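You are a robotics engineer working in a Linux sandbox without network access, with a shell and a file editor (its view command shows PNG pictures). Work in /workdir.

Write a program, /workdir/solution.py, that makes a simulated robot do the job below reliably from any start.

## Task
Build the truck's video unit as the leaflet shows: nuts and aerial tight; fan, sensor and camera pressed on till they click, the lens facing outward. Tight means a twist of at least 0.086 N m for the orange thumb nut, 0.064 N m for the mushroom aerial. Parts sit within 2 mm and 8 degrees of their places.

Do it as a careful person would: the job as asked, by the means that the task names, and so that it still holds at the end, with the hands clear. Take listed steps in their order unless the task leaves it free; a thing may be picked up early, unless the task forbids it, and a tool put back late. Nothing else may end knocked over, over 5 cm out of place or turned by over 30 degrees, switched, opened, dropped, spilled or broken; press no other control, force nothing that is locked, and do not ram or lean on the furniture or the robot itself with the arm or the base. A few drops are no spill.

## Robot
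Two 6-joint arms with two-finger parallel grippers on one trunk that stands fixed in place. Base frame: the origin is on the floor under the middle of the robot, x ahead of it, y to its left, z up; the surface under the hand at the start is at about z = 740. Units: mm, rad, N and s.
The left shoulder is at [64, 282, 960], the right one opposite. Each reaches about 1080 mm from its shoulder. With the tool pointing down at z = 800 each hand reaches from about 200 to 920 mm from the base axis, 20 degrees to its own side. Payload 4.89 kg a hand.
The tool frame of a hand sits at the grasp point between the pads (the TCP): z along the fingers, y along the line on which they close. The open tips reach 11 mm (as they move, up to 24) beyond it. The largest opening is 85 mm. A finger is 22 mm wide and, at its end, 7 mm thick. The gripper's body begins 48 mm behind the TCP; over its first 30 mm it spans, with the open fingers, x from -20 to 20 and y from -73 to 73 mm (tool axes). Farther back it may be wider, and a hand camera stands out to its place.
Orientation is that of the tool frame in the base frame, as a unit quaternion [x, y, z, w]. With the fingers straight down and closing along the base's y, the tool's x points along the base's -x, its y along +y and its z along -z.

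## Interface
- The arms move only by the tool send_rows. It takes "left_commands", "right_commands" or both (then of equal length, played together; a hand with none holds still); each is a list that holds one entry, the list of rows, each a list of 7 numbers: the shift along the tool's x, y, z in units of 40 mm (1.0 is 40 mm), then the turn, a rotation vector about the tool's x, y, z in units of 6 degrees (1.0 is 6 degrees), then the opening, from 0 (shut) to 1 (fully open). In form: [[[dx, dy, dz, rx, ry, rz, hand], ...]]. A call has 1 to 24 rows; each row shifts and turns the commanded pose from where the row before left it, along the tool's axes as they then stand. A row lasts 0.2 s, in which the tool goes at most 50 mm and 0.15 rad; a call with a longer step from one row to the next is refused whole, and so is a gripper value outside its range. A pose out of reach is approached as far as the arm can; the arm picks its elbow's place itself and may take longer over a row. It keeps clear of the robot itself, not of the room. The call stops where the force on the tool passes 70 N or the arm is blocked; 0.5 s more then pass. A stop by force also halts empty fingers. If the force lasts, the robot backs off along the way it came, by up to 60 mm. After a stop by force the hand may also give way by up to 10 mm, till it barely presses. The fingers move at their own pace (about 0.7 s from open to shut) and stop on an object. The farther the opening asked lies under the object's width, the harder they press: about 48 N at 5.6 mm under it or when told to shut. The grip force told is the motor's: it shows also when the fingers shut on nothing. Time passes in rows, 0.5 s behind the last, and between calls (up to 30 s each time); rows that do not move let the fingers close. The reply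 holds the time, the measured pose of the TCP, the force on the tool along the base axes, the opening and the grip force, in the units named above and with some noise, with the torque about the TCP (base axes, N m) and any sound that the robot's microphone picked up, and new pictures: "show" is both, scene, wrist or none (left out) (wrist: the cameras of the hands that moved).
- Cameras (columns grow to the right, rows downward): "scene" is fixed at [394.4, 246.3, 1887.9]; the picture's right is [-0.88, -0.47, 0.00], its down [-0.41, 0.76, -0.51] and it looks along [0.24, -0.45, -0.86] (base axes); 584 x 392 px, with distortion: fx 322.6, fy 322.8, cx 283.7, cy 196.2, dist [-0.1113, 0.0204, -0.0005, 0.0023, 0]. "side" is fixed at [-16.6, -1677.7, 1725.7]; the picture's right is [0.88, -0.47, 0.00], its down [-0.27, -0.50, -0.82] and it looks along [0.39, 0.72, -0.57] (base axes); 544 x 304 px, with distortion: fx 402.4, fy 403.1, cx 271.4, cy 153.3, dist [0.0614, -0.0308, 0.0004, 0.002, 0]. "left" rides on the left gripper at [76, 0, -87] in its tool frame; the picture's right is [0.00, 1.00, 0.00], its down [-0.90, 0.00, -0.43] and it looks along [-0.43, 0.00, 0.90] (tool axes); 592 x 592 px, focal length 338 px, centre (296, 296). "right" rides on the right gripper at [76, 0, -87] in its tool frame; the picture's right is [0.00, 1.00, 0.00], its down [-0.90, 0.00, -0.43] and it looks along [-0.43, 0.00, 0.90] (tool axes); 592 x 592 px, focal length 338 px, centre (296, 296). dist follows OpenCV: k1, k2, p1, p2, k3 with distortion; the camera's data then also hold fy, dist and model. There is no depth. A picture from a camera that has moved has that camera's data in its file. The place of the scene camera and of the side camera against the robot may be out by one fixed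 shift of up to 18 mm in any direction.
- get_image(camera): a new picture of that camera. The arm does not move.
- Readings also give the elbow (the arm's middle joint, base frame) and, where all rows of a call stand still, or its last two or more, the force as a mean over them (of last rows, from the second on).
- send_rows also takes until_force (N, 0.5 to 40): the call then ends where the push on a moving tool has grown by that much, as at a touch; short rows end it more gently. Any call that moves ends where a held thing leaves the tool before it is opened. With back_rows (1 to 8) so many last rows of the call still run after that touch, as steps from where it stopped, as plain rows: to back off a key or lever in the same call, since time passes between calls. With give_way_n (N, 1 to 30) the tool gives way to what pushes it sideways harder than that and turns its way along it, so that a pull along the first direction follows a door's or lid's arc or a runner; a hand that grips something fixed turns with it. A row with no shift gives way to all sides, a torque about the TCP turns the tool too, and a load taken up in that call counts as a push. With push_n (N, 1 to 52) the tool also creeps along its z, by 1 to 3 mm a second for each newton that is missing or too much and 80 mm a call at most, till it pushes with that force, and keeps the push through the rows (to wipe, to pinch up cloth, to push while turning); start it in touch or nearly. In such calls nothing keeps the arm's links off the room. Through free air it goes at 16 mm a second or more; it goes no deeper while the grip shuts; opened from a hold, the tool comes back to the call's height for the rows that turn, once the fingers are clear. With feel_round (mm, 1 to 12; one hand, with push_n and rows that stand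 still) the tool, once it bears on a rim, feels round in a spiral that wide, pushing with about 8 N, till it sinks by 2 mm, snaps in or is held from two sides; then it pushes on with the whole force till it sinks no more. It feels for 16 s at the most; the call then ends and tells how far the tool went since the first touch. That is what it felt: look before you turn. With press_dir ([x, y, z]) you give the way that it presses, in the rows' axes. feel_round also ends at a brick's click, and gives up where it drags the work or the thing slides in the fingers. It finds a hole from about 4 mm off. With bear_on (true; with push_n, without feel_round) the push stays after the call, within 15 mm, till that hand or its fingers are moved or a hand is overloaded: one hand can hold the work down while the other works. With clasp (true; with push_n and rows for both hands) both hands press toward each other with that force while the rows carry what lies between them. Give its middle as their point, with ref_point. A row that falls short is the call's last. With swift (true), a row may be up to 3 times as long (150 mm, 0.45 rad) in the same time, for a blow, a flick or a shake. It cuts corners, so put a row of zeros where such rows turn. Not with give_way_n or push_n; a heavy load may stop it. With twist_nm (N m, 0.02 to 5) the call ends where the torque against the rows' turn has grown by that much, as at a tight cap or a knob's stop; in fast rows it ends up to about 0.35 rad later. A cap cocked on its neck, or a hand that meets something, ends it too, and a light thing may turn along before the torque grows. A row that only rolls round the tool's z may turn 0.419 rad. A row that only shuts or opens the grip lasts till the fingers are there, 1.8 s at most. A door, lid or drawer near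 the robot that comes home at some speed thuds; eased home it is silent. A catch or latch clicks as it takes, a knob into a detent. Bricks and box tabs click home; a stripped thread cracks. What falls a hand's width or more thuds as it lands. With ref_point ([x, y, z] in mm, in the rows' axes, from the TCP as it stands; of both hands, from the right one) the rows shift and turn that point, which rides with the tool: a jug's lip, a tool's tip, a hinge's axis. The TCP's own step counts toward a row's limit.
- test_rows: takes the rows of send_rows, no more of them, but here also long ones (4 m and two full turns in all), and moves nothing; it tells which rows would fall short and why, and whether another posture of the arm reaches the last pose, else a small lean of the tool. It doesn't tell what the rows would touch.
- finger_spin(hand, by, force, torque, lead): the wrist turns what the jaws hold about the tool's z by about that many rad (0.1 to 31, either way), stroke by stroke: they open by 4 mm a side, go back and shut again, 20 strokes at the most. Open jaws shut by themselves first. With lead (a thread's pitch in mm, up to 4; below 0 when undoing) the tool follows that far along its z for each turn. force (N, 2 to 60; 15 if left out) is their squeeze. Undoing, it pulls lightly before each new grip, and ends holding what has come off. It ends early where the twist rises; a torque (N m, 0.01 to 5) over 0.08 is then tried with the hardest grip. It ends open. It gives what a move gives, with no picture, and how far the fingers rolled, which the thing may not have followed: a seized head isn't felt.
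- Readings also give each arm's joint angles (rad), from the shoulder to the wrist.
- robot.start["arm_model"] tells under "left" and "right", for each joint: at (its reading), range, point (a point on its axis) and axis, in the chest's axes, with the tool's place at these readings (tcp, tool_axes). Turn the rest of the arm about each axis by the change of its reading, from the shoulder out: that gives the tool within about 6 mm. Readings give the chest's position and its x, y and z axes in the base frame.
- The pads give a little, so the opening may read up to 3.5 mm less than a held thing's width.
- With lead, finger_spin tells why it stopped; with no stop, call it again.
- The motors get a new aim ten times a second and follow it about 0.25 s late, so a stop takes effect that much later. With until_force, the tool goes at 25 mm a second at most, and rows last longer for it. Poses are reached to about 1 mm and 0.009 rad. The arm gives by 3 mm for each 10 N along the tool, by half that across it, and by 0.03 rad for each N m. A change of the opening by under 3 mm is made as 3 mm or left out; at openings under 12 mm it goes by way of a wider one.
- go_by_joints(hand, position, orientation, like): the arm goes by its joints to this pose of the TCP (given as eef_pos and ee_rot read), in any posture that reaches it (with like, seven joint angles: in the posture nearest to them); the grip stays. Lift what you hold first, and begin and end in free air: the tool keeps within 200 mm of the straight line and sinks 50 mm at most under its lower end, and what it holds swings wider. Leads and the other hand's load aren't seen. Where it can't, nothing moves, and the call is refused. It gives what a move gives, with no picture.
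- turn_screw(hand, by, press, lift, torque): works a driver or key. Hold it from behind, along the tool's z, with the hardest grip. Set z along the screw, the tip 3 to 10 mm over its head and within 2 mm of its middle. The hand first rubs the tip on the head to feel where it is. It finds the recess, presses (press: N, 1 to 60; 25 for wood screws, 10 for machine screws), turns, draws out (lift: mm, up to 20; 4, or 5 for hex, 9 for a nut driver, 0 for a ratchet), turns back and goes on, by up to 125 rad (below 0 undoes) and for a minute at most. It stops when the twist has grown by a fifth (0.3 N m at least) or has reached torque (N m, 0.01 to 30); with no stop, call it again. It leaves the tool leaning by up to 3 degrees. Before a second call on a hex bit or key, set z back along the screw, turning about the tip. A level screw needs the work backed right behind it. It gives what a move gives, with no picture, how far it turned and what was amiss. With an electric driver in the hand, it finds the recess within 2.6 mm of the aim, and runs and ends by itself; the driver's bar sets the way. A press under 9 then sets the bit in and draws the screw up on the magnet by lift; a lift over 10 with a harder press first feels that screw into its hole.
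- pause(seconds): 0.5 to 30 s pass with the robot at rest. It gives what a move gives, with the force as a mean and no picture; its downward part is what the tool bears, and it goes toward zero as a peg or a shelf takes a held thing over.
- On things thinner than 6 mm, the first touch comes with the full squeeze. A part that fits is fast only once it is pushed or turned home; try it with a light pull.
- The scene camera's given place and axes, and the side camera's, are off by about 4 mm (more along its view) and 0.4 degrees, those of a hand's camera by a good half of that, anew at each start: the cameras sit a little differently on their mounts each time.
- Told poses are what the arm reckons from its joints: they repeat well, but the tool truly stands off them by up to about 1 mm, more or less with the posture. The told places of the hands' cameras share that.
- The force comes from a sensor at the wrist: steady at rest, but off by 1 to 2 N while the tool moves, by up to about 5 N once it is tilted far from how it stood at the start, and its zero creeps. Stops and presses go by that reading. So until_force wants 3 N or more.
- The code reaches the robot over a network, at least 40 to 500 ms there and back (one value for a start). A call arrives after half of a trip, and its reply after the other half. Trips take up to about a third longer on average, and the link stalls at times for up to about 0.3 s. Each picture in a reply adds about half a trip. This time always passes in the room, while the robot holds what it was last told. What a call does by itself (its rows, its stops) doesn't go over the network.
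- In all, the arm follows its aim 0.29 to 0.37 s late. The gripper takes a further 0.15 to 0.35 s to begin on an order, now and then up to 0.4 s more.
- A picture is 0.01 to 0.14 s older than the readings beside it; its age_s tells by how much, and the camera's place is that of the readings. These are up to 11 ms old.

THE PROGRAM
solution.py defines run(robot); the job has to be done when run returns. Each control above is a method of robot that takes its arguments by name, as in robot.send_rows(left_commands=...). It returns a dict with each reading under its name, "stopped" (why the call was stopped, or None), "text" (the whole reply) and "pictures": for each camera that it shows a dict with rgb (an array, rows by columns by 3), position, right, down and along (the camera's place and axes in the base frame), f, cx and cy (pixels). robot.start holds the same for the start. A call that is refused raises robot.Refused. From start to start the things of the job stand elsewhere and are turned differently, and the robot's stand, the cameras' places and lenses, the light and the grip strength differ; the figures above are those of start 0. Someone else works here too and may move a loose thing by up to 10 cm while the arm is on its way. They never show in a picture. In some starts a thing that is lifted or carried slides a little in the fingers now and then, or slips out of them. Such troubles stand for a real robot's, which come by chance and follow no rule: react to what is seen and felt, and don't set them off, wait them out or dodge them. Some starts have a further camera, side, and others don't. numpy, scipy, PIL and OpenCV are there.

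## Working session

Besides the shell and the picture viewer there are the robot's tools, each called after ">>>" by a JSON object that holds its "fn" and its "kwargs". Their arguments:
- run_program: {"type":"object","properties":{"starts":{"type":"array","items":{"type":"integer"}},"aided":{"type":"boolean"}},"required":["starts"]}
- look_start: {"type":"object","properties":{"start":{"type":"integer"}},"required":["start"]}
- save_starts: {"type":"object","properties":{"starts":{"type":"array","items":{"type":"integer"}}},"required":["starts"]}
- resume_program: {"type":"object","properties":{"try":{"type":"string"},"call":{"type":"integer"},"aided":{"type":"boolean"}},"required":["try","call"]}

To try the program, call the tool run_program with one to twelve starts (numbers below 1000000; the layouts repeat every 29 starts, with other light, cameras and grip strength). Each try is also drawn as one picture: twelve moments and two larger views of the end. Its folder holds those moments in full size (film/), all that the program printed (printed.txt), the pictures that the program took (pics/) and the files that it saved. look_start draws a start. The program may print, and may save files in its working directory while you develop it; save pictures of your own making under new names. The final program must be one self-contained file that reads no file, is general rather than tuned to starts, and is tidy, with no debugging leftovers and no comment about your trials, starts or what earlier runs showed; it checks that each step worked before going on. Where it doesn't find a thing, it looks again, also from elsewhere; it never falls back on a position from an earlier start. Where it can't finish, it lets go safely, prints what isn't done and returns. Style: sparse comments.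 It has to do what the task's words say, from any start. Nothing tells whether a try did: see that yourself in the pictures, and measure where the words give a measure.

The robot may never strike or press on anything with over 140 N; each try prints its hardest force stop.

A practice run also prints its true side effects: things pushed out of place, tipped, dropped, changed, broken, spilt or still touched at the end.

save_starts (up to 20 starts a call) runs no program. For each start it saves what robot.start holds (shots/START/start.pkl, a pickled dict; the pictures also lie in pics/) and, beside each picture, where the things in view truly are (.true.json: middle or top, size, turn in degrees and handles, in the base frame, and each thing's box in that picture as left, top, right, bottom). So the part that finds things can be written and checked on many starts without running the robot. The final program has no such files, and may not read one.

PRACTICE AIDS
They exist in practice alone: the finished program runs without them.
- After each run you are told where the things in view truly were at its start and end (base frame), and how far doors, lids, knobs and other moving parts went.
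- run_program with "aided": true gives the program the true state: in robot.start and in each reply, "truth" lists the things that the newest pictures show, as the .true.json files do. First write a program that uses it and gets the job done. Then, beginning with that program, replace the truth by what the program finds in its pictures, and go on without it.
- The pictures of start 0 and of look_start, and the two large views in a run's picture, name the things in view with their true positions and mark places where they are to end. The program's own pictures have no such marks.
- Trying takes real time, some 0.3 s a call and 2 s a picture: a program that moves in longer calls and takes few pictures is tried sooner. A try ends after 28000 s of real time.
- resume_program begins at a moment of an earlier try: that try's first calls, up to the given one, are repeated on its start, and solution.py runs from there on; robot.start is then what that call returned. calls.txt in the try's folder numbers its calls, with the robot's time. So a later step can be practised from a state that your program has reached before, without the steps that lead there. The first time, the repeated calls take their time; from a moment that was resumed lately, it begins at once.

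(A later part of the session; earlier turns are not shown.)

```bash
cd /workdir; cat dev.py; cat tr.sh; cat tk.py; cat rp.py; cat summ.py
```

```text
# ======== DEV ONLY ========
import pickle, time, traceback, sys, os
np.set_printoptions(precision=2, suppress=True, linewidth=200)
LOG = None
def log(*a):
    print(*a, file=LOG, flush=True)
def fmt(x):
    if isinstance(x, Pose): return 'P(%.1f %.1f %.1f|z%s h%.0f)' % (*x.t, np.round(x.R[:, 2], 2), heading(x.R[:, 0]))
    if isinstance(x, Part): return '<%s %.1f %.1f %.1f ax%s s%.2f low%.1f>' % (x.kind, *x.middle, np.round(x.axis, 2), x.score, x.lowest())
    if isinstance(x, Grasp): return 'G(%s w%g cost%.1f risk%.1f)' % (fmt(x.pose), x.grip.width, x.cost, x.risk)
    if isinstance(x, Step): return 'Step%s' % (tuple(x),)
    if isinstance(x, (list, tuple)): return '[' + ', '.join(fmt(y) for y in x[:20]) + ']'
    if isinstance(x, (float, np.floating)): return '%.2f' % x
    if isinstance(x, (View, Room, Arm)): return type(x).__name__
    if isinstance(x, np.ndarray): return str(x).replace('\n', '')
    return str(x)
class Proxy:
    def __init__(s, r): s.r = r; s.start = r.start; s.Refused = r.Refused; s.n = BASE; s.truth = []; s.t = 0
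    def __getattr__(s, name):
        def call(**k):
            o = getattr(s.r, name)(**k); s.n += 1; s.t = o.get('t', s.t)
            if s.t > CAP: raise KeyboardInterrupt('time cap')
            if 'truth' in o and name == 'get_image': s.truth = o['truth']
            side = k.get('hand') or k.get('camera') or ('left' if 'left_commands' in k else 'right' if 'right_commands' in k else JOB.arm.side if JOB.arm else 'right')
            if name == 'get_image':
                log('      #%d picture %s' % (s.n, side))
                PICS.append(dict(n=s.n, side=side, pic={a: b for a, b in o['pictures'][side].items() if a != 'rgb'}, truth=o.get('truth'), tool=(JOB.arm.pose.R, JOB.arm.pose.t), w=JOB.arm.opening,
                                 eye=(JOB.arm.eye.offset, JOB.arm.eye.wood), held=JOB.held and (JOB.held.kind, JOB.held.pose.R, JOB.held.pose.t), mount=JOB.mount and (JOB.mount.R, JOB.mount.t.copy()), ctx=list(STACK), placed=[(p.kind, p.pose.R, p.pose.t.copy()) for p in JOB.placed]))
            elif name != 'pause':
                kk = {a: (len(b[0]) if 'commands' in a else b) for a, b in k.items() if a != 'press_dir'}
                extra = [l for l in o['text'].split('\n') if not l.startswith(('left_', 'right_', 't:', 'chest')) and l.strip() and 'joints allow' not in l]
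                log('      #%d t%.1f %s %s -> %s F%s w%.1f %s' % (s.n, s.t, '' if name == 'send_rows' else name, ' '.join('%s=%s' % (a.replace('_commands', ''), b) for a, b in kk.items()), o[side + '_eef_pos'], o[side + '_contact_force'], o[side + '_opening'], ('T%s ' % o[side + '_ft_torque'] if name != 'send_rows' or 'push_n' in k else '') + ' | '.join(extra).replace('the force on the tool changed by as much as was asked; the commanded pose now lies on the row\'s line, as far along as the tool got','TOUCH').replace(' (left hand)','')[:600]))
            return o
        return call
STACK = []; PICS = []; BASE = 0; JOB = None
def trace(owner, name, after=None):
    f = getattr(owner, name) if isinstance(owner, type) else owner[name]
    def g(*a, **k):
        if name == 'install': checkpoint(a[1])
        log(' ' * len(STACK) + '>', name, fmt([x for x in a if not isinstance(x, (RealJob, Arm, Room, View))]) if name != 'note' else '')
        STACK.append(name)
        try: r = f(*a, **k)
        except Trouble as e:
            if not hasattr(e, 'told'): log('!!! TROUBLE', e); e.told = 1
            raise
        finally: STACK.pop()
        x = after(a[0], r) if after else '' if r is None else fmt(r)
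        if x: log(' ' * len(STACK) + '<', name, x)
        return r
    setattr(owner, name, g) if isinstance(owner, type) else owner.__setitem__(name, g)
def near_truth(job, p):
    T = [t for t in job.robot.truth if p.kind.split()[0] in t['name']]
    if not T: return ''
    t = min(T, key=lambda t: np.linalg.norm(p.middle - t['centre']))
    return ' truth %s tilt %s yaw %s' % (t['centre'], t['tilt'], t['yaw'])
CLASSES = ('Pose', 'Part', 'Arm', 'Eye', 'Clutter')
def checkpoint(index):
    import zlib
    def enc(x):
        if type(x).__name__ in CLASSES: return {'__c': type(x).__name__, 'id': id(x), 'd': enc({k: v for k, v in x.__dict__.items() if k != 'robot'})}
        if isinstance(x, (Grasp, Grip)): return {'__t': type(x).__name__, 'v': enc(list(x))}
        if isinstance(x, dict): return {k: enc(v) for k, v in x.items()}
        if isinstance(x, (list, tuple)): return [enc(v) for v in x]
        return x
    open('ck_%d.z' % JOB.robot.n, 'wb').write(zlib.compress(pickle.dumps(enc(dict(JOB.__dict__, robot=None, index=index))), 1))
    pickle.dump(PICS, open('pics.pkl', 'wb'))
    log('CHECKPOINT call', JOB.robot.n, 'step', index, 't%.0f' % JOB.robot.t, 'cpu %.0f' % time.process_time())
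def restore(path, robot):
    import zlib
    seen = {}
    def dec(x):
        if isinstance(x, dict) and '__t' in x: return globals()[x['__t']](*dec(x['v']))
        if isinstance(x, dict) and '__c' in x:
            if x['id'] not in seen:
                seen[x['id']] = o = object.__new__(globals()[x['__c']]); o.__dict__ = dec(x['d'])
            return seen[x['id']]
        if isinstance(x, dict): return {k: dec(v) for k, v in x.items()}
        if isinstance(x, list): return [dec(v) for v in x]
        return x
    job = object.__new__(Job); job.__dict__ = dec(pickle.loads(zlib.decompress(open(path, 'rb').read())))
    job.robot = robot
    for a in job.arms.values(): a.robot = robot
    return job
for n in 'install fetch take slant set_down put_aside free_place seat_for thread_on height inspect search recover get_bearings press tighten confirm find_mount_again fallen_on_mount withdraw shift'.split():
    if hasattr(Job, n): trace(Job, n)
trace(Job, 'locate', lambda j, r: fmt(r) + near_truth(j, r))
trace(Job, 'note')
trace(Job, 'sits')
trace(Job, 'check_hold', lambda j, r: fmt(j.held))
trace(Job, 'close_on', lambda j, r: fmt(j.held))
trace(Job, 'check_mount', lambda j, r: fmt(j.mount) + ' yaw %.2f %s' % (heading(j.mount.R[:, 0]), r))
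trace(globals(), 'plan_grasp')
real_run, RealJob = run, Job
def run(robot):
    global LOG, JOB, BASE, Job
    LOG = open('log.txt', 'w')
    if RESUME: BASE = int(RESUME.split('ck_')[1][:-2])
    p = Proxy(robot)
    try:
        if RESUME:
            JOB = restore(RESUME, p)
            for index in range(JOB.index, min(STOP, len(STEPS))):
                JOB.build(index)
            JOB.withdraw()
        else:
            JOB = RealJob(p); Job = lambda r: JOB
            del STEPS[STOP:]
            real_run(p)
            if 'extra' in globals(): extra(JOB)
    except BaseException:
        log(traceback.format_exc()); print(traceback.format_exc()[-300:])
    pickle.dump(PICS, open('pics.pkl', 'wb'))
    print('placed', len(JOB.placed), 't %.0f' % p.t, 'cpu %.0f' % time.process_time())
#!/bin/bash
# tr.sh RUN START PATTERN BEFORE AFTER [nth]
n=$(grep -n "$3" runs/${1}_start$2/log.txt | sed -n "${6:-1}p" | cut -d: -f1); f=$((n-$4)); [ $f -lt 1 ] && f=1
./lg.sh $1 $2 $f $((n+$5)) | grep -v "^> note\|^< inspect\|^> sits" | uniq
# tk.py RUN START 'truth name' [hi]: track truth positions of a kind through the pictures
from rp import *
import sys
run,s,name=sys.argv[1],int(sys.argv[2]),sys.argv[3]; last=None
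for m in pickle.load(open(D(run,s)+'pics.pkl','rb')):
    if len(sys.argv)>4 and m['n']>int(sys.argv[4]): break
    T=[(tuple(int(c) for c in t['centre']),t['tilt']) for t in m['truth'] or [] if t['name']==name]
    if T!=last and T: print(m['n'],m['ctx'][-1:],T); last=T
import pickle,zlib,glob,cv2,numpy as np,os,re
import core
from core import *
np.set_printoptions(precision=2,suppress=True,linewidth=200)
def D(run,s): return '/workdir/runs/%s_start%d/'%(run,s)
def pics(run,s):
    P=pickle.load(open(D(run,s)+'pics.pkl','rb'))
    F=sorted((f for f in glob.glob(D(run,s)+'pics/*.png') if '/000_' not in f),key=lambda f:int(f.split('/')[-1].split('_')[0]))
    for m,f in zip(P,F): m['file']=f
    return P
def mkview(run,s,m,eye=None):
    f=m['file']
    pic=dict(m['pic'],rgb=cv2.imread(f)[...,::-1].copy())
    if eye is None: eye=Eye(); eye.offset,eye.wood=m['eye']
    v=View(pic,eye,Pose(*m['tool']),m['w']); v.meta=m
    return v
def restore(run,s,call):
    seen={}
    def dec(x):
        if isinstance(x,dict) and '__t' in x: return getattr(core,x['__t'])(*dec(x['v']))
        if isinstance(x,dict) and '__c' in x:
            if x['id'] not in seen:
                seen[x['id']]=o=object.__new__(getattr(core,x['__c'])); o.__dict__=dec(x['d'])
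            return seen[x['id']]
        if isinstance(x,dict): return {k:dec(v) for k,v in x.items()}
        if isinstance(x,list): return [dec(v) for v in x]
        return x
    cks=sorted(int(f.split('ck_')[1][:-2]) for f in glob.glob(D(run,s)+'ck_*.z'))
    c=max([c for c in cks if c<=call] or cks[:1])
    job=object.__new__(Job); job.__dict__=dec(pickle.loads(zlib.decompress(open(D(run,s)+'ck_%d.z'%c,'rb').read())))
    return job
def grid(ims,cols):
    ims=list(ims)
    while len(ims)%cols: ims.append(ims[0]*0)
    return np.vstack([np.hstack(ims[i:i+cols]) for i in range(0,len(ims),cols)])
def cropat(im,u,h,n):
    A=np.array([[n/(2*h),0,n/2-.5-u[0]*n/(2*h)],[0,n/(2*h),n/2-.5-u[1]*n/(2*h)]])
    return cv2.warpAffine(im,A,(n,n),flags=cv2.INTER_CUBIC)
def draw(view,part,h=None,n=200,centre=None,gain=1):
    c=part.middle if centre is None else centre
    u=view.project(c); h=(h or 12+HEIGHT[part.kind]*.45+(22 if 'board' in part.kind else 8 if part.kind in('fan','sensor') else 0))*338/view.depth(c)
    im=cropat(np.uint8(np.clip(view.rgb*float(gain),0,255)),u,h,n).copy(); k=n/(2*h)
    for p,X,nn in outline(SHAPES[part.kind],part.pose,view):
        for q in (view.project(X)-u)*k+n/2-.5: cv2.circle(im,tuple(np.int32(q*8)),6,(0,255,255),-1,cv2.LINE_AA,3)
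    return im
def label(im,t,y=12): cv2.putText(im,t,(3,y),0,.42,(0,0,0),3); cv2.putText(im,t,(3,y),0,.42,(255,255,255),1); return im
def save(im,f='v/a.png'): cv2.imwrite('/workdir/'+f,im[...,::-1])
NAME={'red grommet':'grommet','brass standoff':'standoff','orange thumb nut':'nut','mushroom aerial':'aerial','green power board':'green board','purple transmitter board':'purple board','round fan':'fan','yellow position sensor':'sensor','white camera':'camera'}
import re,sys,glob
run=sys.argv[1]
for d in sorted(glob.glob(f'runs/{run}_start*'),key=lambda d:int(d.split('start')[1])):
    if sys.argv[2:] and d.split('start')[1] not in sys.argv[2:]: continue
    out=[];cur=None;inthread=False
    for l in open(d+'/log.txt'):
        s=l.strip()
        if s.startswith('CHECKPOINT'):
            st=int(s.split()[4])
            if cur is None or cur[0]!=st: cur=[st,[]]; out.append(cur)
        if cur is None: continue
        e=cur[1]
        if s.startswith('> thread_on'): inthread=True
        if s.startswith(('> confirm','!!!','> put_aside')): inthread=False
        if s.startswith('> slant'): e.append('sl')
        if s.startswith('> put_aside'): e.append('aside')
        if s.startswith('> search'): e.append('SEARCH')
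        if s.startswith('> find_mount_again'): e.append('FMA')
        if s.startswith('< seat_for'): e.append('^')
        if s.startswith('< sits False'): e.append('n')
        if s.startswith('> press'): e.append('press')
        if inthread and 'feel_round' in s: e.append('FEEL')
        elif inthread and 'push_n=12' in s: e.append('push')
        if inthread and s.startswith('< height'):
            h='%.1f'%float(s.split()[2])
            if e and re.match(r'^-?[\d.]+$',e[-1]): e[-1]=h
            else: e.append(h)
        if 'heard' in s: e.append('['+s.split('heard:')[1].split('|')[0].strip()+(' '+re.search(r'push_n=(\d+)',s).group(1) if 'push_n' in s else '')+']')
        g=re.search(r'rolled: ([-\d.]+)',s)
        if g: e.append('r%.0f'%float(g.group(1)))
        if s.startswith('!!!'): e.append('!'+s[12:]+'!')
    print(d.split('/')[1],' | '.join('%d:%s'%(a,' '.join(b).replace('^ ','^')) for a,b in out))
```

```bash
cd /workdir; cat lg.sh; python summ.py 019 78; python tk.py 019 78 'brass standoff' 420; grep -n "#28[0-9]\|#34[5-9]" runs/019_start78/log.txt | head -30 | cut -c1-120
```

```text
#!/bin/bash
# lg.sh RUN START FROM TO
sed -n "${3:-1},${4:-99999}p" runs/${1}_start${2}/log.txt | grep -v "> height\|find_parts\|> inspect\|> check_\|> plan_grasp\|> let_go\|> take\|> close_on\|> seat_for\|> free_place\|picture\|> locate\|< thread_on\|> fetch" | sed -E 's/(left|right) joints allow[^]]*\]//; s/the force on the tool changed by as much.*got/TOUCH/; s/\(left hand\)//; s/; the commanded pose is now the measured one/ SYNC/; s/^ +//; s/  +/ /g' | cut -c1-${W:-230}
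019_start78 0:^-0.9 | 1:^0.1 | 2:^1.4 | 3:^-0.3 | 4:^7.8 | 5:^21.1 | 6:^11.7 | 7:^11.4 | 8:!the hand met something near the standoff! SEARCH !the fingers met something over the standoff! SEARCH sl ^15.9 | 9:^26.3 | 10:sl ^32.2 r17 r16 r2 r0 | 11:sl ^29.9 n n r17 r16 r2 r0 | 12:^41.3 press [snap 30] | 13:SEARCH SEARCH SEARCH SEARCH aside ^9.2 push 9.1 FEEL 9.1 ^9.3 push 9.2 FEEL 4.4 press [snap 52] | 14:aside ^1.2 press [snap 30] | 15:sl ^12.9 push 12.8 FEEL 8.0 r15 r0
5 [] [((747, 190, 753), 0), ((639, 175, 753), 0), ((786, -191, 753), 0), ((835, -176, 745), 90)]
12 ['get_bearings'] [((747, 190, 753), 0), ((639, 175, 753), 0), ((835, -176, 745), 90)]
15 ['get_bearings'] [((747, 190, 753), 0), ((639, 175, 753), 0)]
25 ['get_bearings'] [((747, 190, 753), 0), ((639, 175, 753), 0), ((786, -191, 753), 0)]
28 ['get_bearings'] [((747, 190, 753), 0), ((639, 175, 753), 0), ((786, -191, 753), 0), ((835, -176, 745), 90)]
39 ['get_bearings'] [((747, 190, 753), 0), ((786, -191, 753), 0), ((835, -176, 745), 90)]
42 ['get_bearings'] [((747, 190, 753), 0), ((639, 175, 753), 0), ((786, -191, 753), 0), ((835, -176, 745), 90)]
48 ['get_bearings'] [((747, 190, 753), 0), ((786, -191, 753), 0), ((835, -176, 745), 90)]
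54 ['get_bearings'] [((747, 190, 753), 0), ((639, 175, 753), 0), ((786, -191, 753), 0), ((835, -176, 745), 90)]
60 ['get_bearings'] [((747, 190, 753), 0), ((786, -191, 753), 0), ((835, -176, 745), 90)]
78 ['thread_on'] [((747, 190, 753), 0), ((639, 175, 753), 0), ((786, -191, 753), 0), ((835, -176, 745), 90)]
93 ['inspect'] [((747, 190, 753), 0), ((786, -191, 753), 0), ((835, -176, 745), 90)]
96 ['inspect'] [((747, 190, 753), 0), ((639, 175, 753), 0), ((786, -191, 753), 0), ((835, -176, 745), 90)]
116 ['confirm'] [((747, 190, 753), 0), ((786, -191, 753), 0), ((835, -176, 745), 90)]
124 ['inspect'] [((747, 190, 753), 0), ((786, -191, 753), 0)]
142 ['confirm'] [((747, 190, 753), 0), ((835, -176, 745), 90)]
145 ['inspect'] [((747, 190, 753), 0), ((786, -191, 753), 0), ((835, -176, 745), 90)]
156 ['thread_on'] [((747, 190, 753), 0), ((639, 175, 753), 0)]
215 ['thread_on'] [((754, 68, 814), 0), ((639, 175, 753), 0)]
226 ['confirm'] [((695, 74, 770), 0), ((639, 175, 753), 0)]
240 ['thread_on'] [((695, 74, 770), 0), ((701, 93, 813), 0)]
252 ['confirm'] [((695, 74, 770), 0), ((736, 34, 770), 0)]
258 ['inspect'] [((695, 74, 770), 0), ((736, 34, 770), 0), ((786, -191, 753), 0), ((835, -176, 745), 90)]
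272 ['thread_on'] [((695, 74, 770), 0), ((736, 34, 770), 0), ((709, 13, 813), 0)]
284 ['confirm'] [((695, 74, 770), 0), ((736, 34, 770), 0), ((736, 74, 770), 0), ((835, -176, 745), 90)]
288 ['inspect'] [((695, 74, 770), 0), ((736, 34, 770), 0), ((835, -176, 745), 90)]
336 ['set_down'] [((695, 74, 770), 0), ((736, 34, 770), 0), ((776, -81, 812), 90)]
347 ['thread_on'] [((695, 75, 770), 0), ((735, 35, 770), 0), ((719, 105, 756), 90), ((715, -4, 823), 179)]
357 ['confirm'] [((695, 75, 770), 0), ((735, 35, 770), 0), ((719, 105, 756), 90), ((695, 35, 770), 180)]
360 ['inspect'] [((695, 75, 770), 0), ((735, 35, 770), 0)]
363 ['inspect'] [((695, 75, 770), 0), ((735, 35, 770), 0), ((695, 35, 770), 180)]
372 ['thread_on'] [((695, 75, 770), 0), ((735, 35, 770), 0), ((719, 105, 756), 90), ((695, 35, 770), 180)]
387 ['inspect'] [((695, 75, 770), 0), ((719, 105, 756), 90), ((695, 35, 770), 180)]
519:      #280 t371.4  right=1 -> [735.9, 74.3, 787.6] F[-1.1, 0.0, 0.6] w16.5 
521:      #281 t372.6  right=2 -> [735.5, 74.3, 830.3] F[-0.4, 0.0, 0.0] w16.5 
522:      #282 t374.4  right=2 -> [736.8, 60.8, 832.4] F[-0.5, 0.4, 0.8] w85.1 
523:      #284 picture right
533:      #285 t376.7  right=1 -> [736.6, 61.0, 837.3] F[-0.7, 0.2, 0.7] w85.1 
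534:      #286 t379.7  right=11 -> [903.3, -176.2, 850.3] F[-1.1, 0.2, 0.2] w85.1 
535:      #288 picture right
536:      #289 t382.0  right=2 -> [836.2, -146.6, 847.0] F[-0.4, 0.1, 0.0] w85.1 
638:      #345 t474.1  right=21 -> [715.3, -26.2, 830.9] F[-1.8, -1.2, 0.6] w10.1 
639:      #347 picture right
644:      #348 t476.3  right=1 -> [694.8, 11.7, 831.0] F[-1.9, -1.5, 0.2] w10.1 
645:      #349 t477.3  right=1 -> [694.6, 11.7, 807.3] F[-1.9, -0.9, 0.9] w10.1 
```

```bash
cd /workdir; cat p1_vision.py | sed -n 1,330p
```

```text
"""Builds the truck's video unit: finds the parts with the hand cameras, stacks them on the mount, tightens and presses them."""
from collections import namedtuple
from itertools import product

import cv2
import numpy as np
from scipy.spatial.transform import Rotation

cv2.setNumThreads(1)

EX, EY, EZ = np.eye(3)
DOWN = np.diag([-1., 1., -1.])
TABLE_Z = 740.
BOARD = np.array([500., 224., 6.])
PLATE = np.array([156., 64., 5.])
LENS = np.array([76., 0., -87.])


# ---------------------------------------------------------------- geometry

def rot(v):
    return cv2.Rodrigues(np.asarray(v, float))[0]


def rotvec(R):
    return Rotation.from_matrix(R).as_rotvec()


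def nearest_rotation(matrix):
    u, _, v = np.linalg.svd(matrix)
    return u @ v


def about(axis, degrees):
    return rot(axis * np.radians(degrees))


def unit(v):
    return v / max(np.linalg.norm(v), 1e-9)


def angle(a, b):
    return np.degrees(np.arccos(np.clip(unit(a) @ unit(b), -1, 1)))


def swing(a, b):
    """The least rotation that takes direction a to direction b."""
    return about(unit(np.cross(a, b)), angle(a, b))


def apart(a, b):
    """The distance as seen from above."""
    return np.hypot(*(a - b)[:2])


def heading(v):
    return np.degrees(np.arctan2(v[1], v[0]))


class Pose:
    def __init__(self, R, t):
        self.R, self.t = np.array(R, float), np.array(t, float)

    def __call__(self, points):
        return np.asarray(points, float) @ self.R.T + self.t

    def __mul__(self, other):
        return Pose(self.R @ other.R, self(other.t))

    def inv(self):
        return Pose(self.R.T, -self.R.T @ self.t)

    def shifted(self, v):
        return Pose(self.R, self.t + v)

    def turned(self, R, pivot):
        return Pose(R @ self.R, pivot + R @ (self.t - pivot))


def ring(r, z, x=0., y=0., n=28):
    a = np.arange(n) * 2 * np.pi / n
    return np.c_[x + r * np.cos(a), y + r * np.sin(a), np.full(n, z)]


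def lathe(*profile, x=0., y=0.):
    return np.vstack([ring(r * 1.004, z, x, y) for r, z in profile])


def box(xs, ys, zs):
    return np.array([(x, y, z) for x in xs for y in ys for z in zs], float)


def slab(lx, ly, r, *zs):
    corner = ring(r, 0, n=12)
    flat = np.vstack([corner + [sx * (lx / 2 - r), sy * (ly / 2 - r), 0] for sx in (-1, 1) for sy in (-1, 1)])
    flat = flat[cv2.convexHull(flat[:, :2].astype(np.float32), returnPoints=False)[:, 0]]
    return np.vstack([flat + z * EZ for z in zs])


def tip_z(opening):
    """How far the finger tips reach beyond the TCP."""
    return np.sqrt(57.5 ** 2 - (opening / 2 - 5.5) ** 2) - 33.2


def hand_hulls(opening):
    w, t = opening / 2, tip_z(opening)
    elbow = 62 + .13 * opening
    finger = [box((-11, 11), (w, w + 7), (t - 38, t)),
              box((-8, 8), (w + 5, w + 12.5), (t - 40, t - 6)),
              np.vstack([box((-15, 15), (w, w + 13), [t - 36]), box((-19, 19), (.3 * w, 24), [-80])]),
              np.vstack([box((-14, 14), (w + 5, w + 29), [t - 42]), box((-19, 19), (24, elbow), (-57 - .25 * opening, -80))])]
    return finger + [h * [1, -1, 1] for h in finger] + [box((-19, 19), (-40, 40), (-46, -80))]


# ---------------------------------------------------------------- the parts, each from convex pieces, origin under its middle

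Piece = namedtuple('Piece', 'points colour facing', defaults=[None])
STUDS = [(-20, -20), (20, 20), (-20, 20), (20, -20)]


def bores(r, *zs):
    return [Piece(ring(r, z), 'hole', EZ if z else -EZ) for z in zs]


def circuit(colour, block, top):
    eyes = [Piece(ring(4.5, 2, x, y), 'gold', EZ) for x, y in STUDS]
    return [Piece(slab(52, 52, 3, 0, 2), colour), Piece(box((-block, block), (-block, block), (2, top)), None)] + eyes


def camera_pieces():
    def forward(points):
        return points[:, [2, 1, 0]] * [-1, 1, 1] + 18 * EZ

    body = box((-10, 10), (-12, 12), (0, 28))
    faces = [Piece(body[(body - 14 * EZ) @ n > 0], 'crease', n) for n in (EZ, -EZ, EY, -EY)]
    holes = [Piece(ring(2.3, 0, 0, y), 'hole', -EZ) for y in (-6, 6)]
    return [Piece(body, 'white'), Piece(forward(lathe((6.75, 10), (6.75, 19.5))), 'jet'), Piece(forward(ring(4.8, 19.5)), 'crease', -EX)] + faces + holes


SHAPES = {
    'grommet': [Piece(lathe((5.75, 0), (5.75, 10)), 'red')] + bores(2.15, 0, 10),
    'standoff': [Piece(lathe((5, 0), (5, 14)), 'brass')] + bores(2.2, 0, 14),
    'nut': [Piece(lathe((8, 3), (8, 20)), 'orange'), Piece(lathe((5.25, 0), (5.25, 3)), 'orange')] + bores(2.2, 0, 20),
    'aerial': [Piece(lathe((7, 48), (11, 51.5), (11, 63.5), (7.5, 67)), 'red'), Piece(lathe((4, 10), (4, 48)), 'black'),
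               Piece(lathe((7, 0), (7, 10)), 'brass')],
    'green board': circuit('green', 9, 13),
    'purple board': circuit('purple', 12, 12),
    'fan': [Piece(lathe((16, 0), (16, 11)), 'dark'), Piece(ring(14.35, 11), 'hole', EZ), Piece(ring(6.1, 11), 'crease', EZ)],
    'sensor': [Piece(lathe((12, 8), (12, 10), (11.3, 11.4), (9.2, 12.6), (6, 13.5), (2.5, 14)), 'brass'),
               Piece(lathe((12, 0), (12, 8)), 'black')],
    'camera': camera_pieces(),
    'plate': [Piece(slab(*PLATE[:2], 4, 0), 'blue', EZ)],
}
WHITE_CHIPS = {
    'green board': [(-17.5, -4), (-18.4, 0), (0, -16.2), (0, 18), (4, 18), (12, 18.2), (18, -12), (16.7, -8), (16.4, 12)],
    'purple board': [(-19, -4), (-18.4, 0), (-17.6, 4), (-19.3, 8), (-18.2, 12), (-12, -18.7), (0, -18), (12, -18.5),
                     (-4, 19), (0, 18.2), (4, 17.8), (8, 17.6), (16.7, 4)],
}
HEIGHT = {kind: max(p.points[:, 2].max() for p in pieces) for kind, pieces in SHAPES.items()}


class Part:
    def __init__(self, kind, pose, score=0.):
        self.kind, self.pose, self.score, self.flat = kind, pose, score, False

    @property
    def middle(self):
        return self.pose(EZ * HEIGHT[self.kind] / 2)

    @property
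    def axis(self):
        return self.pose.R[:, 2]

    def hulls(self):
        return [self.pose(p.points) for p in SHAPES[self.kind] if p.facing is None]

    def lowest(self):
        return min(h[:, 2].min() for h in self.hulls())

    def highest(self):
        return max(h[:, 2].max() for h in self.hulls())

    def overlaps(self, other):
        if self.kind == other.kind:
            return np.linalg.norm(self.middle - other.middle) < .8 * np.ptp(SHAPES[self.kind][0].points[:, 0])
        return any(np.linalg.norm(self.middle - h.mean(0)) < 6 for h in other.hulls())

    def within(self, frame):
        return Part(self.kind, frame * self.pose, self.score)


# ---------------------------------------------------------------- pictures

COLOURS = ['red', 'orange', 'brass', 'green', 'purple', 'blue', 'black', 'dark', 'jet', 'white', 'wood']


def tones(rgb, wood):
    """Two log colour ratios and the log brightness, each against the wooden board."""
    r, g, b = np.moveaxis(np.log(np.maximum(rgb, 0) + np.float32(4)), -1, 0)
    return r - g - wood[0], g - b - wood[1], g - wood[2]


def likeness(colour, a, b, light):
    least = np.minimum
    margin = {
        'red': lambda: least(a - .4, .6 * (a - .25) - b),
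        'orange': lambda: least(least(a - .16 - .13 * b, .5 * (b - .45 * (a - .05))), a - .2),
        'brass': lambda: least(least(.6 * (b - .2 + np.clip(light - .3, 0, .3)), .2 + .14 * b - a), a + .2),
        'gold': lambda: least(a + .22, b + .25),
        'green': lambda: least(-.3 - a, b + .22),
        'purple': lambda: least(-.52 - b, a + .22),
        'blue': lambda: least(least(-.25 - a, -.22 - b), .3 * (light + 1.3)),
        'black': lambda: least(.3 * (-.75 - light), .2 - np.maximum(abs(a + .1), .7 * abs(b + .25))),
        'dark': lambda: .3 * (-.65 - light),
        'jet': lambda: .3 * (-1.25 - light - np.maximum(a, 0)),
        'white': lambda: least(.3 * (light + .9), .14 - np.maximum(abs(a + .13), abs(b + .25))),
        'wood': lambda: least(.11 - abs(a - .02), .16 - abs(b - .02)),
    }[colour]()
    return np.clip(.5 + 8 * margin, 0, 1)


class Eye:
    """What is known of one hand camera: its offset on its mount and the board's colour in it."""

    def __init__(self):
        self.offset = np.zeros(6)
        self.wood = np.float32([.18, .36, 4.85])


class View:
    def __init__(self, picture, eye, tool, opening):
        self.rgb = cv2.GaussianBlur(np.asarray(picture['rgb']), (0, 0), .6)
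        self.eye, self.tool, self.opening, self.f = eye, tool, opening, picture['f']
        self.centre = np.array([picture['cx'], picture['cy']]) - .5
        self.told = Pose(nearest_rotation(np.c_[picture['right'], picture['down'], picture['along']]), picture['position'])
        self.bits = None
        self.aim()

    def aim(self):
        self.pose = self.told * Pose(rot(self.eye.offset[3:]), self.eye.offset[:3])
        hidden = self.cover([self.tool(h) for h in hand_hulls(self.opening)], 2)
        hidden[:3] = hidden[-3:] = hidden[:, :3] = hidden[:, -3:] = 1
        self.hidden = hidden

    def project(self, points):
        d = (points - self.pose.t) @ self.pose.R
        return self.centre + self.f * d[..., :2] / np.maximum(d[..., 2:], 5)

    def depth(self, point):
        return (point - self.pose.t) @ self.pose.R[:, 2]

    def at_height(self, pixels, z):
        p = (np.asarray(pixels, float) - self.centre) / self.f
        ray = np.concatenate([p, np.ones_like(p[..., :1])], -1) @ self.pose.R.T
        return self.pose.t + ray * ((z - self.pose.t[2]) / np.minimum(ray[..., 2:], -1e-3))

    def cover(self, hulls, grow=0):
        mask = np.zeros(self.rgb.shape[:2], np.uint8)
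        for h in hulls:
            cv2.fillConvexPoly(mask, cv2.convexHull(np.int32(np.round(self.project(h) * 8))), 1, shift=3)
        return cv2.dilate(mask, np.ones((2 * grow + 1,) * 2, np.uint8))

    def sees(self, pixels, hidden=None):
        p = np.clip(np.round(pixels).astype(int), 0, np.array(self.hidden.shape[::-1]) - 1)
        return (self.hidden if hidden is None else hidden)[p[..., 1], p[..., 0]] == 0

    def share(self, colour, points, glare=256):
        """The share of the points in sight that fall on that colour, or on a glare of that brightness."""
        pixels = self.project(points)
        where = tuple(np.round(pixels[self.sees(pixels)]).astype(int).T[::-1])
        return (self.mask(colour, where) | (self.rgb[where].max(-1) >= glare)).sum() / max(len(where[0]), 1)

    def sample(self, pixels):
        p = np.float32(pixels)
        return np.float32(cv2.remap(self.rgb, p[..., 0], p[..., 1], cv2.INTER_CUBIC, borderMode=cv2.BORDER_REPLICATE))

    def mask(self, colour, where=np.s_[:]):
        if self.bits is None:
            all_tones = tones(np.float32(self.rgb), self.eye.wood)
            self.bits = sum(np.uint16(likeness(c, *all_tones) > .5) << i for i, c in enumerate(COLOURS))
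        return self.bits[where] & (1 << COLOURS.index(colour)) > 0

    def rate(self, points, normals):
        """Pixels moved along the normals for each millimetre that the points move."""
        d = (points - self.pose.t) @ self.pose.R
        return (np.c_[normals, -(normals * d[:, :2]).sum(1) / d[:, 2]] * (self.f / d[:, 2:])) @ self.pose.R.T


# ---------------------------------------------------------------- fitting shapes to edges

def in_front(piece, other, eye):
    between = piece.points.mean(0) - other.points.mean(0)
    k = np.argmax(abs(between))
    return np.sign(between[k]) * eye[k] > (np.sign(between[k]) * piece.points[:, k]).min()


def outline(pieces, pose, view, hidden=None):
    """Yields each piece with the points and picture normals of its visible outline."""
    eye = pose.inv()(view.pose.t)
    shown = []
    for piece in pieces:
        if piece.facing is not None and unit(eye - piece.points.mean(0)) @ piece.facing < .25:
            continue
        points = pose(piece.points)
        pixels = view.project(points)
        order = cv2.convexHull(np.float32(pixels), returnPoints=False)[:, 0]
        points, pixels = points[order], pixels[order]
        edge = np.roll(pixels, -1, 0) - pixels
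        length = np.hypot(*edge.T) + 1e-9
        shown.append((piece, points, pixels, length, edge[:, ::-1] * [1, -1] / length[:, None]))
    for piece, points, _, length, normals in shown:
        if piece.colour is None:
            continue
        ends = np.cumsum(length)
        count = int(np.clip(ends[-1] / 2.5, 12, 48 + ends[-1] / 12))
        s = (np.arange(count) + .5) * ends[-1] / count
        k = np.searchsorted(ends, s)
        back = ((ends[k] - s) / length[k])[:, None]
        spots = points[k] * back + points[(k + 1) % len(points)] * (1 - back)
        pixels = view.project(spots)
        keep = view.sees(pixels, hidden)
        for other, _, corners, _, sides in shown:
            if other is piece or other.facing is not None or (piece.facing is not None and other is pieces[0]):
                continue
            if other.colour == piece.colour or not in_front(piece, other, eye):
                keep &= (pixels @ sides.T - (corners * sides).sum(1)).max(1) > .8
        if keep.any():
            yield piece, spots[keep], normals[k][keep]
```

```bash
cd /workdir; cat p1_vision.py | sed -n 330,650p
```

```text
def edges(view, colour, spots, normals, span):
    """How far along each normal the colour's edge lies, in pixels, and how clear it is."""
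    steps = np.arange(-span - 3, span + 3.1, .5)
    rgb = view.sample(view.project(spots)[:, None] + normals[:, None] * steps[:, None])
    a, b, light = tones(rgb, view.eye.wood)
    slope = np.linalg.norm(rgb[:, 6:-4] - rgb[:, 4:-6], axis=2) / np.sqrt(rgb[:, 5:-5].mean(2) + 20)
    here, before, after = slope[:, 1:-1], slope[:, :-2], slope[:, 2:]

    def inside(v):
        return (v[:, 1:-11] + v[:, 3:-9]) / 2

    def outside(v):
        return (v[:, 9:-3] + v[:, 11:-1]) / 2

    if colour == 'hole':
        bright = np.log(rgb.max(2) + 4)
        step = np.clip((outside(bright) - inside(bright)) * 3, 0, 1)
    elif colour == 'crease':
        step = np.full(here.shape, .5)
    else:
        like = likeness(colour, a, b, light)
        step = inside(like) * (1 - (.3 if colour == 'white' else .9) * outside(like))
    clear = (.03 + step) * here / (here + 1) * ((here >= before) & (here > after))
    best = (clear * np.sqrt(here) * np.exp(-.5 * (steps[6:-6] / span) ** 2)).argmax(1)
    pick = np.arange(len(best)), best
    bend = np.minimum(before[pick] - 2 * here[pick] + after[pick], -1e-6)
    return steps[6:-6][best] + np.clip(.25 * (before[pick] - after[pick]) / bend, -.3, .3), clear[pick]


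def matches(kind, pose, view, span, riders=()):
    """Outline points, their picture rates, edge offsets, weights, and which of them bound a solid."""
    rows, hidden = [], view.hidden
    for part in [r.within(pose) for r in sorted(riders, key=Part.highest, reverse=True)] + [Part(kind, pose)]:
        for piece, spots, normals in outline(SHAPES[part.kind], part.pose, view, hidden):
            if riders and piece.colour in ('hole', 'gold'):
                continue
            offset, weight = edges(view, piece.colour, spots, normals, span)
            rate = view.rate(spots, normals)
            if part.kind == 'plate':
                weight *= rate[:, 2] > -.1  # where its side shows, the edge is double
            rows.append((spots, rate, offset, weight, np.full(len(spots), piece.colour not in ('hole', 'crease', 'gold'))))
        if riders:
            hidden = hidden | view.cover(part.hulls(), 2)
    return [np.concatenate(c) for c in zip(*rows)]


def fit(kind, pose, views, shift=(8, 8, 4), turn=(25, 25, 25), axes=np.eye(3), spans=(6, 4, 3, 2, 2), riders=()):
    """Draws a shape onto its edges in the views; shift (mm) and turn (degrees) say how freely along the given axes."""
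    frame = np.kron(np.eye(2), axes)
    prior = np.zeros((7, 7))
    prior[:6, :6] = frame @ np.diag(1 / np.r_[shift, np.radians(turn)] ** 2) @ frame.T
    prior[6, 6] = 1 / .15 ** 2
    part, total = Part(kind, pose), np.zeros(7)
    for span in spans:
        found = [m for m in (matches(kind, part.pose, v, span, riders) for v in views) if m]
        if not found:
            return Part(kind, pose)
        spots, rate, offset, weight, solid = (np.concatenate(c) for c in zip(*found))
        J = np.c_[rate, np.cross(spots - part.middle, rate), solid]
        offset, step = offset - solid * total[6], np.zeros(7)
        for scale in (.7 * span, .4 * span, .25 * span):
            w = weight / (1 + ((offset - J @ step) / scale) ** 2) ** 2
            step = np.linalg.solve((J.T * w) @ J + prior, (J.T * w) @ offset - prior @ total)
        total += step
        part.pose = part.pose.turned(rot(step[3:6]), part.middle).shifted(step[:3])
        part.score = (weight * np.exp(-.5 * ((offset - J @ step) / .6) ** 2)).sum() / (len(weight) + 8)
    return part


# ---------------------------------------------------------------- finding the parts

# the colour that gives a part away, and that patch's least and greatest area (mm2)
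CLUES = {
    'green board': ('green', 1000, 3600), 'purple board': ('purple', 1000, 3600), 'aerial': ('red', 220, 700),
    'fan': ('black', 500, 1700), 'sensor': ('brass', 270, 750), 'camera': ('jet', 30, 330),
    'nut': ('orange', 130, 520), 'grommet': ('red', 55, 280), 'standoff': ('brass', 35, 260),
}
SPACERS = ('grommet', 'standoff')
ROUND = SPACERS + ('nut', 'aerial')
DISCS = ('fan', 'sensor')


def patches(view, mask, z, streak=0):
    """The middle, area and long direction of each patch of a mask, as if it lay at height z; streaks that thin (mm) are cut off."""
    mask = np.uint8(mask)
    for operation, size in ((cv2.MORPH_OPEN, 3), (cv2.MORPH_CLOSE, 3), (cv2.MORPH_OPEN, int(streak * view.f / (view.pose.t[2] - z)) | 1)):
        mask = cv2.morphologyEx(mask, operation, np.ones((size, size), np.uint8))
    for contour in cv2.findContours(mask, cv2.RETR_EXTERNAL, cv2.CHAIN_APPROX_SIMPLE)[0]:
        pixels = cv2.convexHull(contour)[:, 0]
        flat = np.float32(view.at_height(pixels, z)[:, :2])
        middle, size, yaw = cv2.minAreaRect(flat)
        yield np.r_[middle, z], cv2.contourArea(flat), yaw + 90 * (size[1] > size[0])


def guesses(kind, view, spot, yaw, level):
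    """Poses in which a part resting at that level could show its telling colour at that spot of the view."""
    def put(R, anchor):
        part = Part(kind, Pose(R, -R @ np.array(anchor, float)))
        return part.pose.shifted(view.at_height(view.project(spot), level - part.lowest()))

    middle = EZ * HEIGHT[kind] / 2
    if 'board' in kind:
        return [put(about(EZ, yaw), (0, 0, 2))]
    if kind in DISCS:
        return [put(about(EZ, a) @ about(EY, lean), 1.3 * middle) for lean, a in [(0, 0)] + [(20, a) for a in range(0, 360, 45)]]
    if kind == 'camera':
        leans = [about(EY, a) for a in (-45, -22, 0, 22, 45, 68, 90, 158, 180)] + [about(EX, a) for a in (-90, -45, -22, 22, 45, 90)]
        return [put(about(EZ, a) @ lean, (-15, 0, 18)) for a in range(0, 360, 15) for lean in leans]
    if kind == 'aerial':
        return [put(about(EZ, a) @ about(EY, resting_tilt(kind)), (0, 0, 57)) for a in range(0, 360, 6)] + [put(np.eye(3), (0, 0, 60))]
    leans = [(90, a) for a in range(0, 360 if kind == 'nut' else 180, 45)] + [(55, a) for a in range(0, 360, 45) if kind == 'nut']
    return [put(about(EZ, a) @ about(EY, lean), middle) for lean, a in [(0, 0)] + leans]


def colour_match(kind, pose, views):
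    """How well the pieces' places in the views coincide with patches of their colours, from 0 to 1."""
    solids = [p for p in SHAPES[kind] if p.facing is None]
    both, either = np.zeros((2, len(solids)))
    for view in views:
        eye = pose.inv()(view.pose.t)
        pixels = [view.project(pose(p.points)) for p in solids]
        every = np.vstack(pixels)
        low = np.clip(every.min(0) - 4, 0, None).astype(int)
        window = np.s_[low[1]:max(int(every[:, 1].max()) + 5, 0), low[0]:max(int(every[:, 0].max()) + 5, 0)]
        seen = view.hidden[window] == 0
        if not seen.any():
            continue
        label = np.zeros(seen.shape, np.uint8)
        for i in sorted(range(len(solids)), key=lambda i: sum(in_front(solids[i], o, eye) for o in solids if o is not solids[i])):
            cv2.fillConvexPoly(label, cv2.convexHull(np.int32(pixels[i] - low + .5)), i + 1)
        for i, piece in enumerate(solids):
            if piece.colour:
                mine = np.isin(label, [k + 1 for k, p in enumerate(solids) if p.colour == piece.colour]) & seen
                shown = view.mask(piece.colour, window) & seen
                both[i] += (mine & shown).sum()
                either[i] += (mine | shown & (piece.colour != 'white')).sum()
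    return np.mean((both / np.maximum(either, 1))[[p.colour is not None for p in solids]])


def rated(part, views):
    part.score *= colour_match(part.kind, part.pose, views) ** .5
    return part


def fit_best(kind, poses, views):
    """The best of the fits that start from these poses; its score joins edges and colours."""
    if len(poses) > 20:
        match = np.array([colour_match(kind, p, views) for p in poses])
        poses = [poses[i] for i in np.argsort(-match)[:3 if kind == 'aerial' else 160] if match[i] > .3] or poses[:1]
    rounds = [(160, (12, 8)), (24, (9, 6, 4))] if kind == 'camera' else [(24, (7, 5, 3))]
    tries = [Part(kind, p) for p in poses]
    for count, spans in rounds + [(3, (4, 3, 2, 2))]:
        tries = sorted((rated(fit(kind, p.pose, views, (8, 8, 6), spans=spans), views) for p in tries[:count]), key=lambda p: -p.score)
    return tries[0]


def resting_tilt(kind):
    """The angle between the vertical and the axis of a round part that lies on its side."""
    return 86.5 if kind == 'aerial' else 90


def lay_flat(part, views, level):
    """The part refitted as resting squarely at that level, where the pictures allow that."""
    tilt = angle(part.axis, EZ)
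    rest = 0 if tilt < 45 or part.kind not in ROUND else resting_tilt(part.kind)
    if part.kind in SPACERS and tilt > 135:
        rest = 180
    if abs(tilt - rest) > (15 if part.kind in SPACERS else 10 if part.kind == 'nut' else 6):
        return part
    flat = Part(part.kind, part.pose.turned(about(unit(np.cross(EZ, part.axis)), rest - tilt), part.middle))
    sight = part.middle - np.mean([v.pose.t for v in views], 0)
    if abs(level - flat.lowest()) > 4:
        return part
    flat = fit(part.kind, flat.pose.shifted(sight * (level - flat.lowest()) / sight[2]), views, (3, 3, .01), (.01, .01, 10), spans=(4, 3, 2, 2))
    flat.flat = True
    return flat if rated(flat, views).score > .75 * part.score else part


def best_views(views, spot, count=3):
    around = spot + ring(9, 0, n=6)
    usable = [v for v in views if v.sees(v.project(around)).sum() >= 4]
    return sorted(usable, key=lambda v: np.linalg.norm(v.pose.t - spot) + 40 * (~v.sees(v.project(around))).sum())[:count]


def distinct(parts):
    return [p for p in parts if not any(q.score > p.score and p.overlaps(q) for q in parts)]


def find_parts(views, wanted, known, kinds, levels=(TABLE_Z + 3,)):
    """All loose parts that the views show at spots for which wanted(spot) holds; known hulls are passed over."""
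    taken = [v.cover(known, 2) | v.hidden for v in views]
    parts = []
    for kind in kinds:
        colour, smallest, largest = CLUES[kind]
        z, tried = np.mean(levels) + (18 if kind == 'camera' else 8), []
        while True:
            spots = [(v, spot, yaw) for v, used in zip(views, taken)
                     for spot, area, yaw in patches(v, v.mask(colour) & (used == 0), z, 6 * (kind == 'fan'))
                     if smallest < area < largest and wanted(spot) and all(np.linalg.norm(spot - t) > 4 for t in tried)]
            if not spots:
                break
            view, spot, yaw = min(spots, key=lambda s: np.linalg.norm(s[1] - s[0].pose.t))
            tried.append(spot)
            near = best_views(views, spot)
            if not near:
                continue
            part = max((fit_best(kind, guesses(kind, view, spot, yaw, level), near) for level in levels), key=lambda p: p.score)
            if part.score > .18 and min(levels) - 8 < part.lowest() < max(levels) + 13:
                parts.append(part)
                for v, used in zip(views, taken):
                    used |= v.cover(part.hulls(), 2)
    return distinct(parts)


def square_up(part, views):
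    """Turns a board's frame by quarters till its white chips lie as in the leaflet."""
    chips = np.array([(x, y, 2) for x, y in WHITE_CHIPS[part.kind]])

    def whiteness(pose):
        pixels = [view.project(pose(chips)) for view in views]
        return np.concatenate([np.log(v.sample(p[None])[0].min(1).clip(8))[v.sees(p)] for v, p in zip(views, pixels)] + [[3]]).mean()

    part.pose = max((part.pose * Pose(about(EZ, a), np.zeros(3)) for a in range(0, 360, 90)), key=whiteness)


# ---------------------------------------------------------------- the mount; its x points to the rear, its origin is on the plate

JACK = (62, 17)
PINS = [(*STUDS[0], 40), (*STUDS[1], 40), (*STUDS[2], 33.3), (*STUDS[3], 33.3), (-58, -6, 8), (-58, 6, 8), (58, -17, 7.5)]
FITTINGS = [lathe((1.8, 0), (1.8, h), x=x, y=y) for x, y, h in PINS] + [lathe((6, 0), (6, 12), x=JACK[0], y=JACK[1])]
PEGS = [(side * x, -75, 3) for side in (-1, 1) for x in (95, 135, 175, 215)] + [(205, 70, 5)]
FIXTURE = ([slab(*BOARD[:2], 6, -11, -5)] + [lathe((2, -5), (2, h), x=x, y=y) for x, y, h in PEGS]
           + [box((sx * 64, sx * 84.5), (sy * 18, sy * 38.5), (-5, 1)) for sx in (-1, 1) for sy in (-1, 1)])


def find_mount(view):
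    """The blue plate that has the board all round it, or None."""
    z = TABLE_Z + BOARD[2] + PLATE[2]
    around = np.vstack([box(np.linspace(-70, 70, 12), (-50, 50), [-5]), box((-97, 97), np.linspace(-30, 30, 5), [-5])])
    for spot, area, yaw in patches(view, view.mask('blue') & (view.hidden == 0), z):
        pose = Pose(about(EZ, yaw), spot)
        if .75 < area / (PLATE[0] * PLATE[1]) < 1.3 and view.share('wood', pose(around)) > .6:
            return fit('plate', pose, [view], shift=(8, 8, 2), turn=(.01, .01, 10), spans=(8, 5, 3)).pose


def fit_board(pose, views):
    """The wooden board's pose, drawn onto its edges in the views."""
    sides = [(box(np.arange(-240, 241, 6), [s * BOARD[1] / 2], [-5]), s * EY) for s in (-1, 1)]
    sides += [(box([s * BOARD[0] / 2], np.arange(-102, 103, 6), [-5]), s * EX) for s in (-1, 1)]
    prior, total = np.diag(np.array([4, 4, .02]) ** -2.), np.zeros(3)
    for span in (24, 14, 8, 4, 3):
        rows = []
        for view in views:
            for points, outward in sides:
                spots, outward = pose(points), pose.R @ outward
                spots -= EZ * BOARD[2] * ((view.pose.t - spots[0]) @ outward > 0)  # a side that shows is wood too
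                spots = spots[view.sees(view.project(spots)) & (view.depth(spots) > 50)]
                if len(spots):
                    along = view.project(spots + np.cross(outward, EZ)) - view.project(spots)
                    normals = along[:, ::-1] * [1, -1] / np.hypot(*along.T)[:, None]
                    normals *= np.sign(view.rate(spots, normals) @ outward)[:, None]
                    rate = view.rate(spots, normals)
                    rows.append((np.c_[rate[:, :2], np.cross(spots - pose.t, rate)[:, 2]], *edges(view, 'wood', spots, normals, span)))
        if not rows:
            break
        J, offset, weight = (np.concatenate(c) for c in zip(*rows))
        step = np.zeros(3)
        for scale in (.7 * span, .4 * span, .25 * span):
            w = weight / (1 + ((offset - J @ step) / scale) ** 2) ** 2
            step = np.linalg.solve((J.T * w) @ J + prior, (J.T * w) @ offset - prior @ total)
        total += step
        pose = pose.turned(rot(EZ * step[2]), pose.t).shifted(np.r_[step[:2], 0])
    return pose


def learn_wood(eye, mount, views):
    points = mount(box(np.arange(-120, 121, 4), np.r_[-100:-45:4, 48:102:4], [-5]))
    seen = np.vstack([v.sample(v.project(points)[None])[0][v.sees(v.project(points))] for v in views])
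    eye.wood = np.median(tones(seen, np.zeros(3)), 1).astype(np.float32)
    for view in views:
        view.bits = None


def calibrate(eye, mount, views):
    """Solves for the plate's pose and the camera's offset on the hand together; returns the plate's pose."""
    sigma = np.r_[20, 20, 5, .2, [2.5] * 3, [.004] * 3, .3, [.25] * 3 * len(views)]
    total = np.zeros(len(sigma))
    for span in (12, 9, 6, 4, 3, 2, 2):
        rows = []
        for i, view in enumerate(views):
            found = matches('plate', mount, view, span)
            if found:
                spots, rate, offset, weight, _ = found
                J = np.zeros((len(spots), len(sigma)))
                J[:, :3] = J[:, 11 + 3 * i:14 + 3 * i] = rate
                J[:, 3] = np.cross(spots - mount.t, rate)[:, 2]
                J[:, 4:7] = -rate @ view.pose.R
                J[:, 7:10] = -np.cross(spots - view.pose.t, rate) @ view.pose.R
                J[:, 10] = 1
                rows.append((J, offset - J[:, 10:] @ total[10:], weight))
        J, offset, weight = (np.concatenate(c) for c in zip(*rows))
        step = np.zeros(len(sigma))
        for scale in (span, .5 * span, .25 * span):
            w = weight / (1 + ((offset - J @ step) / scale) ** 2) ** 2
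            step = np.linalg.solve((J.T * w) @ J + np.diag(sigma ** -2), (J.T * w) @ offset - total / sigma ** 2)
        total += step
        mount = mount.turned(rot(EZ * step[3]), mount.t).shifted(step[:3])
        eye.offset = eye.offset + step[4:10]
        for view in views:
            view.aim()
    jack = ring(3.5, 4, *JACK)
    ends = [mount, mount * Pose(about(EZ, 180), np.zeros(3))]
    return max(ends, key=lambda m: sum(v.share('brass', m(jack)) for v in views))
```

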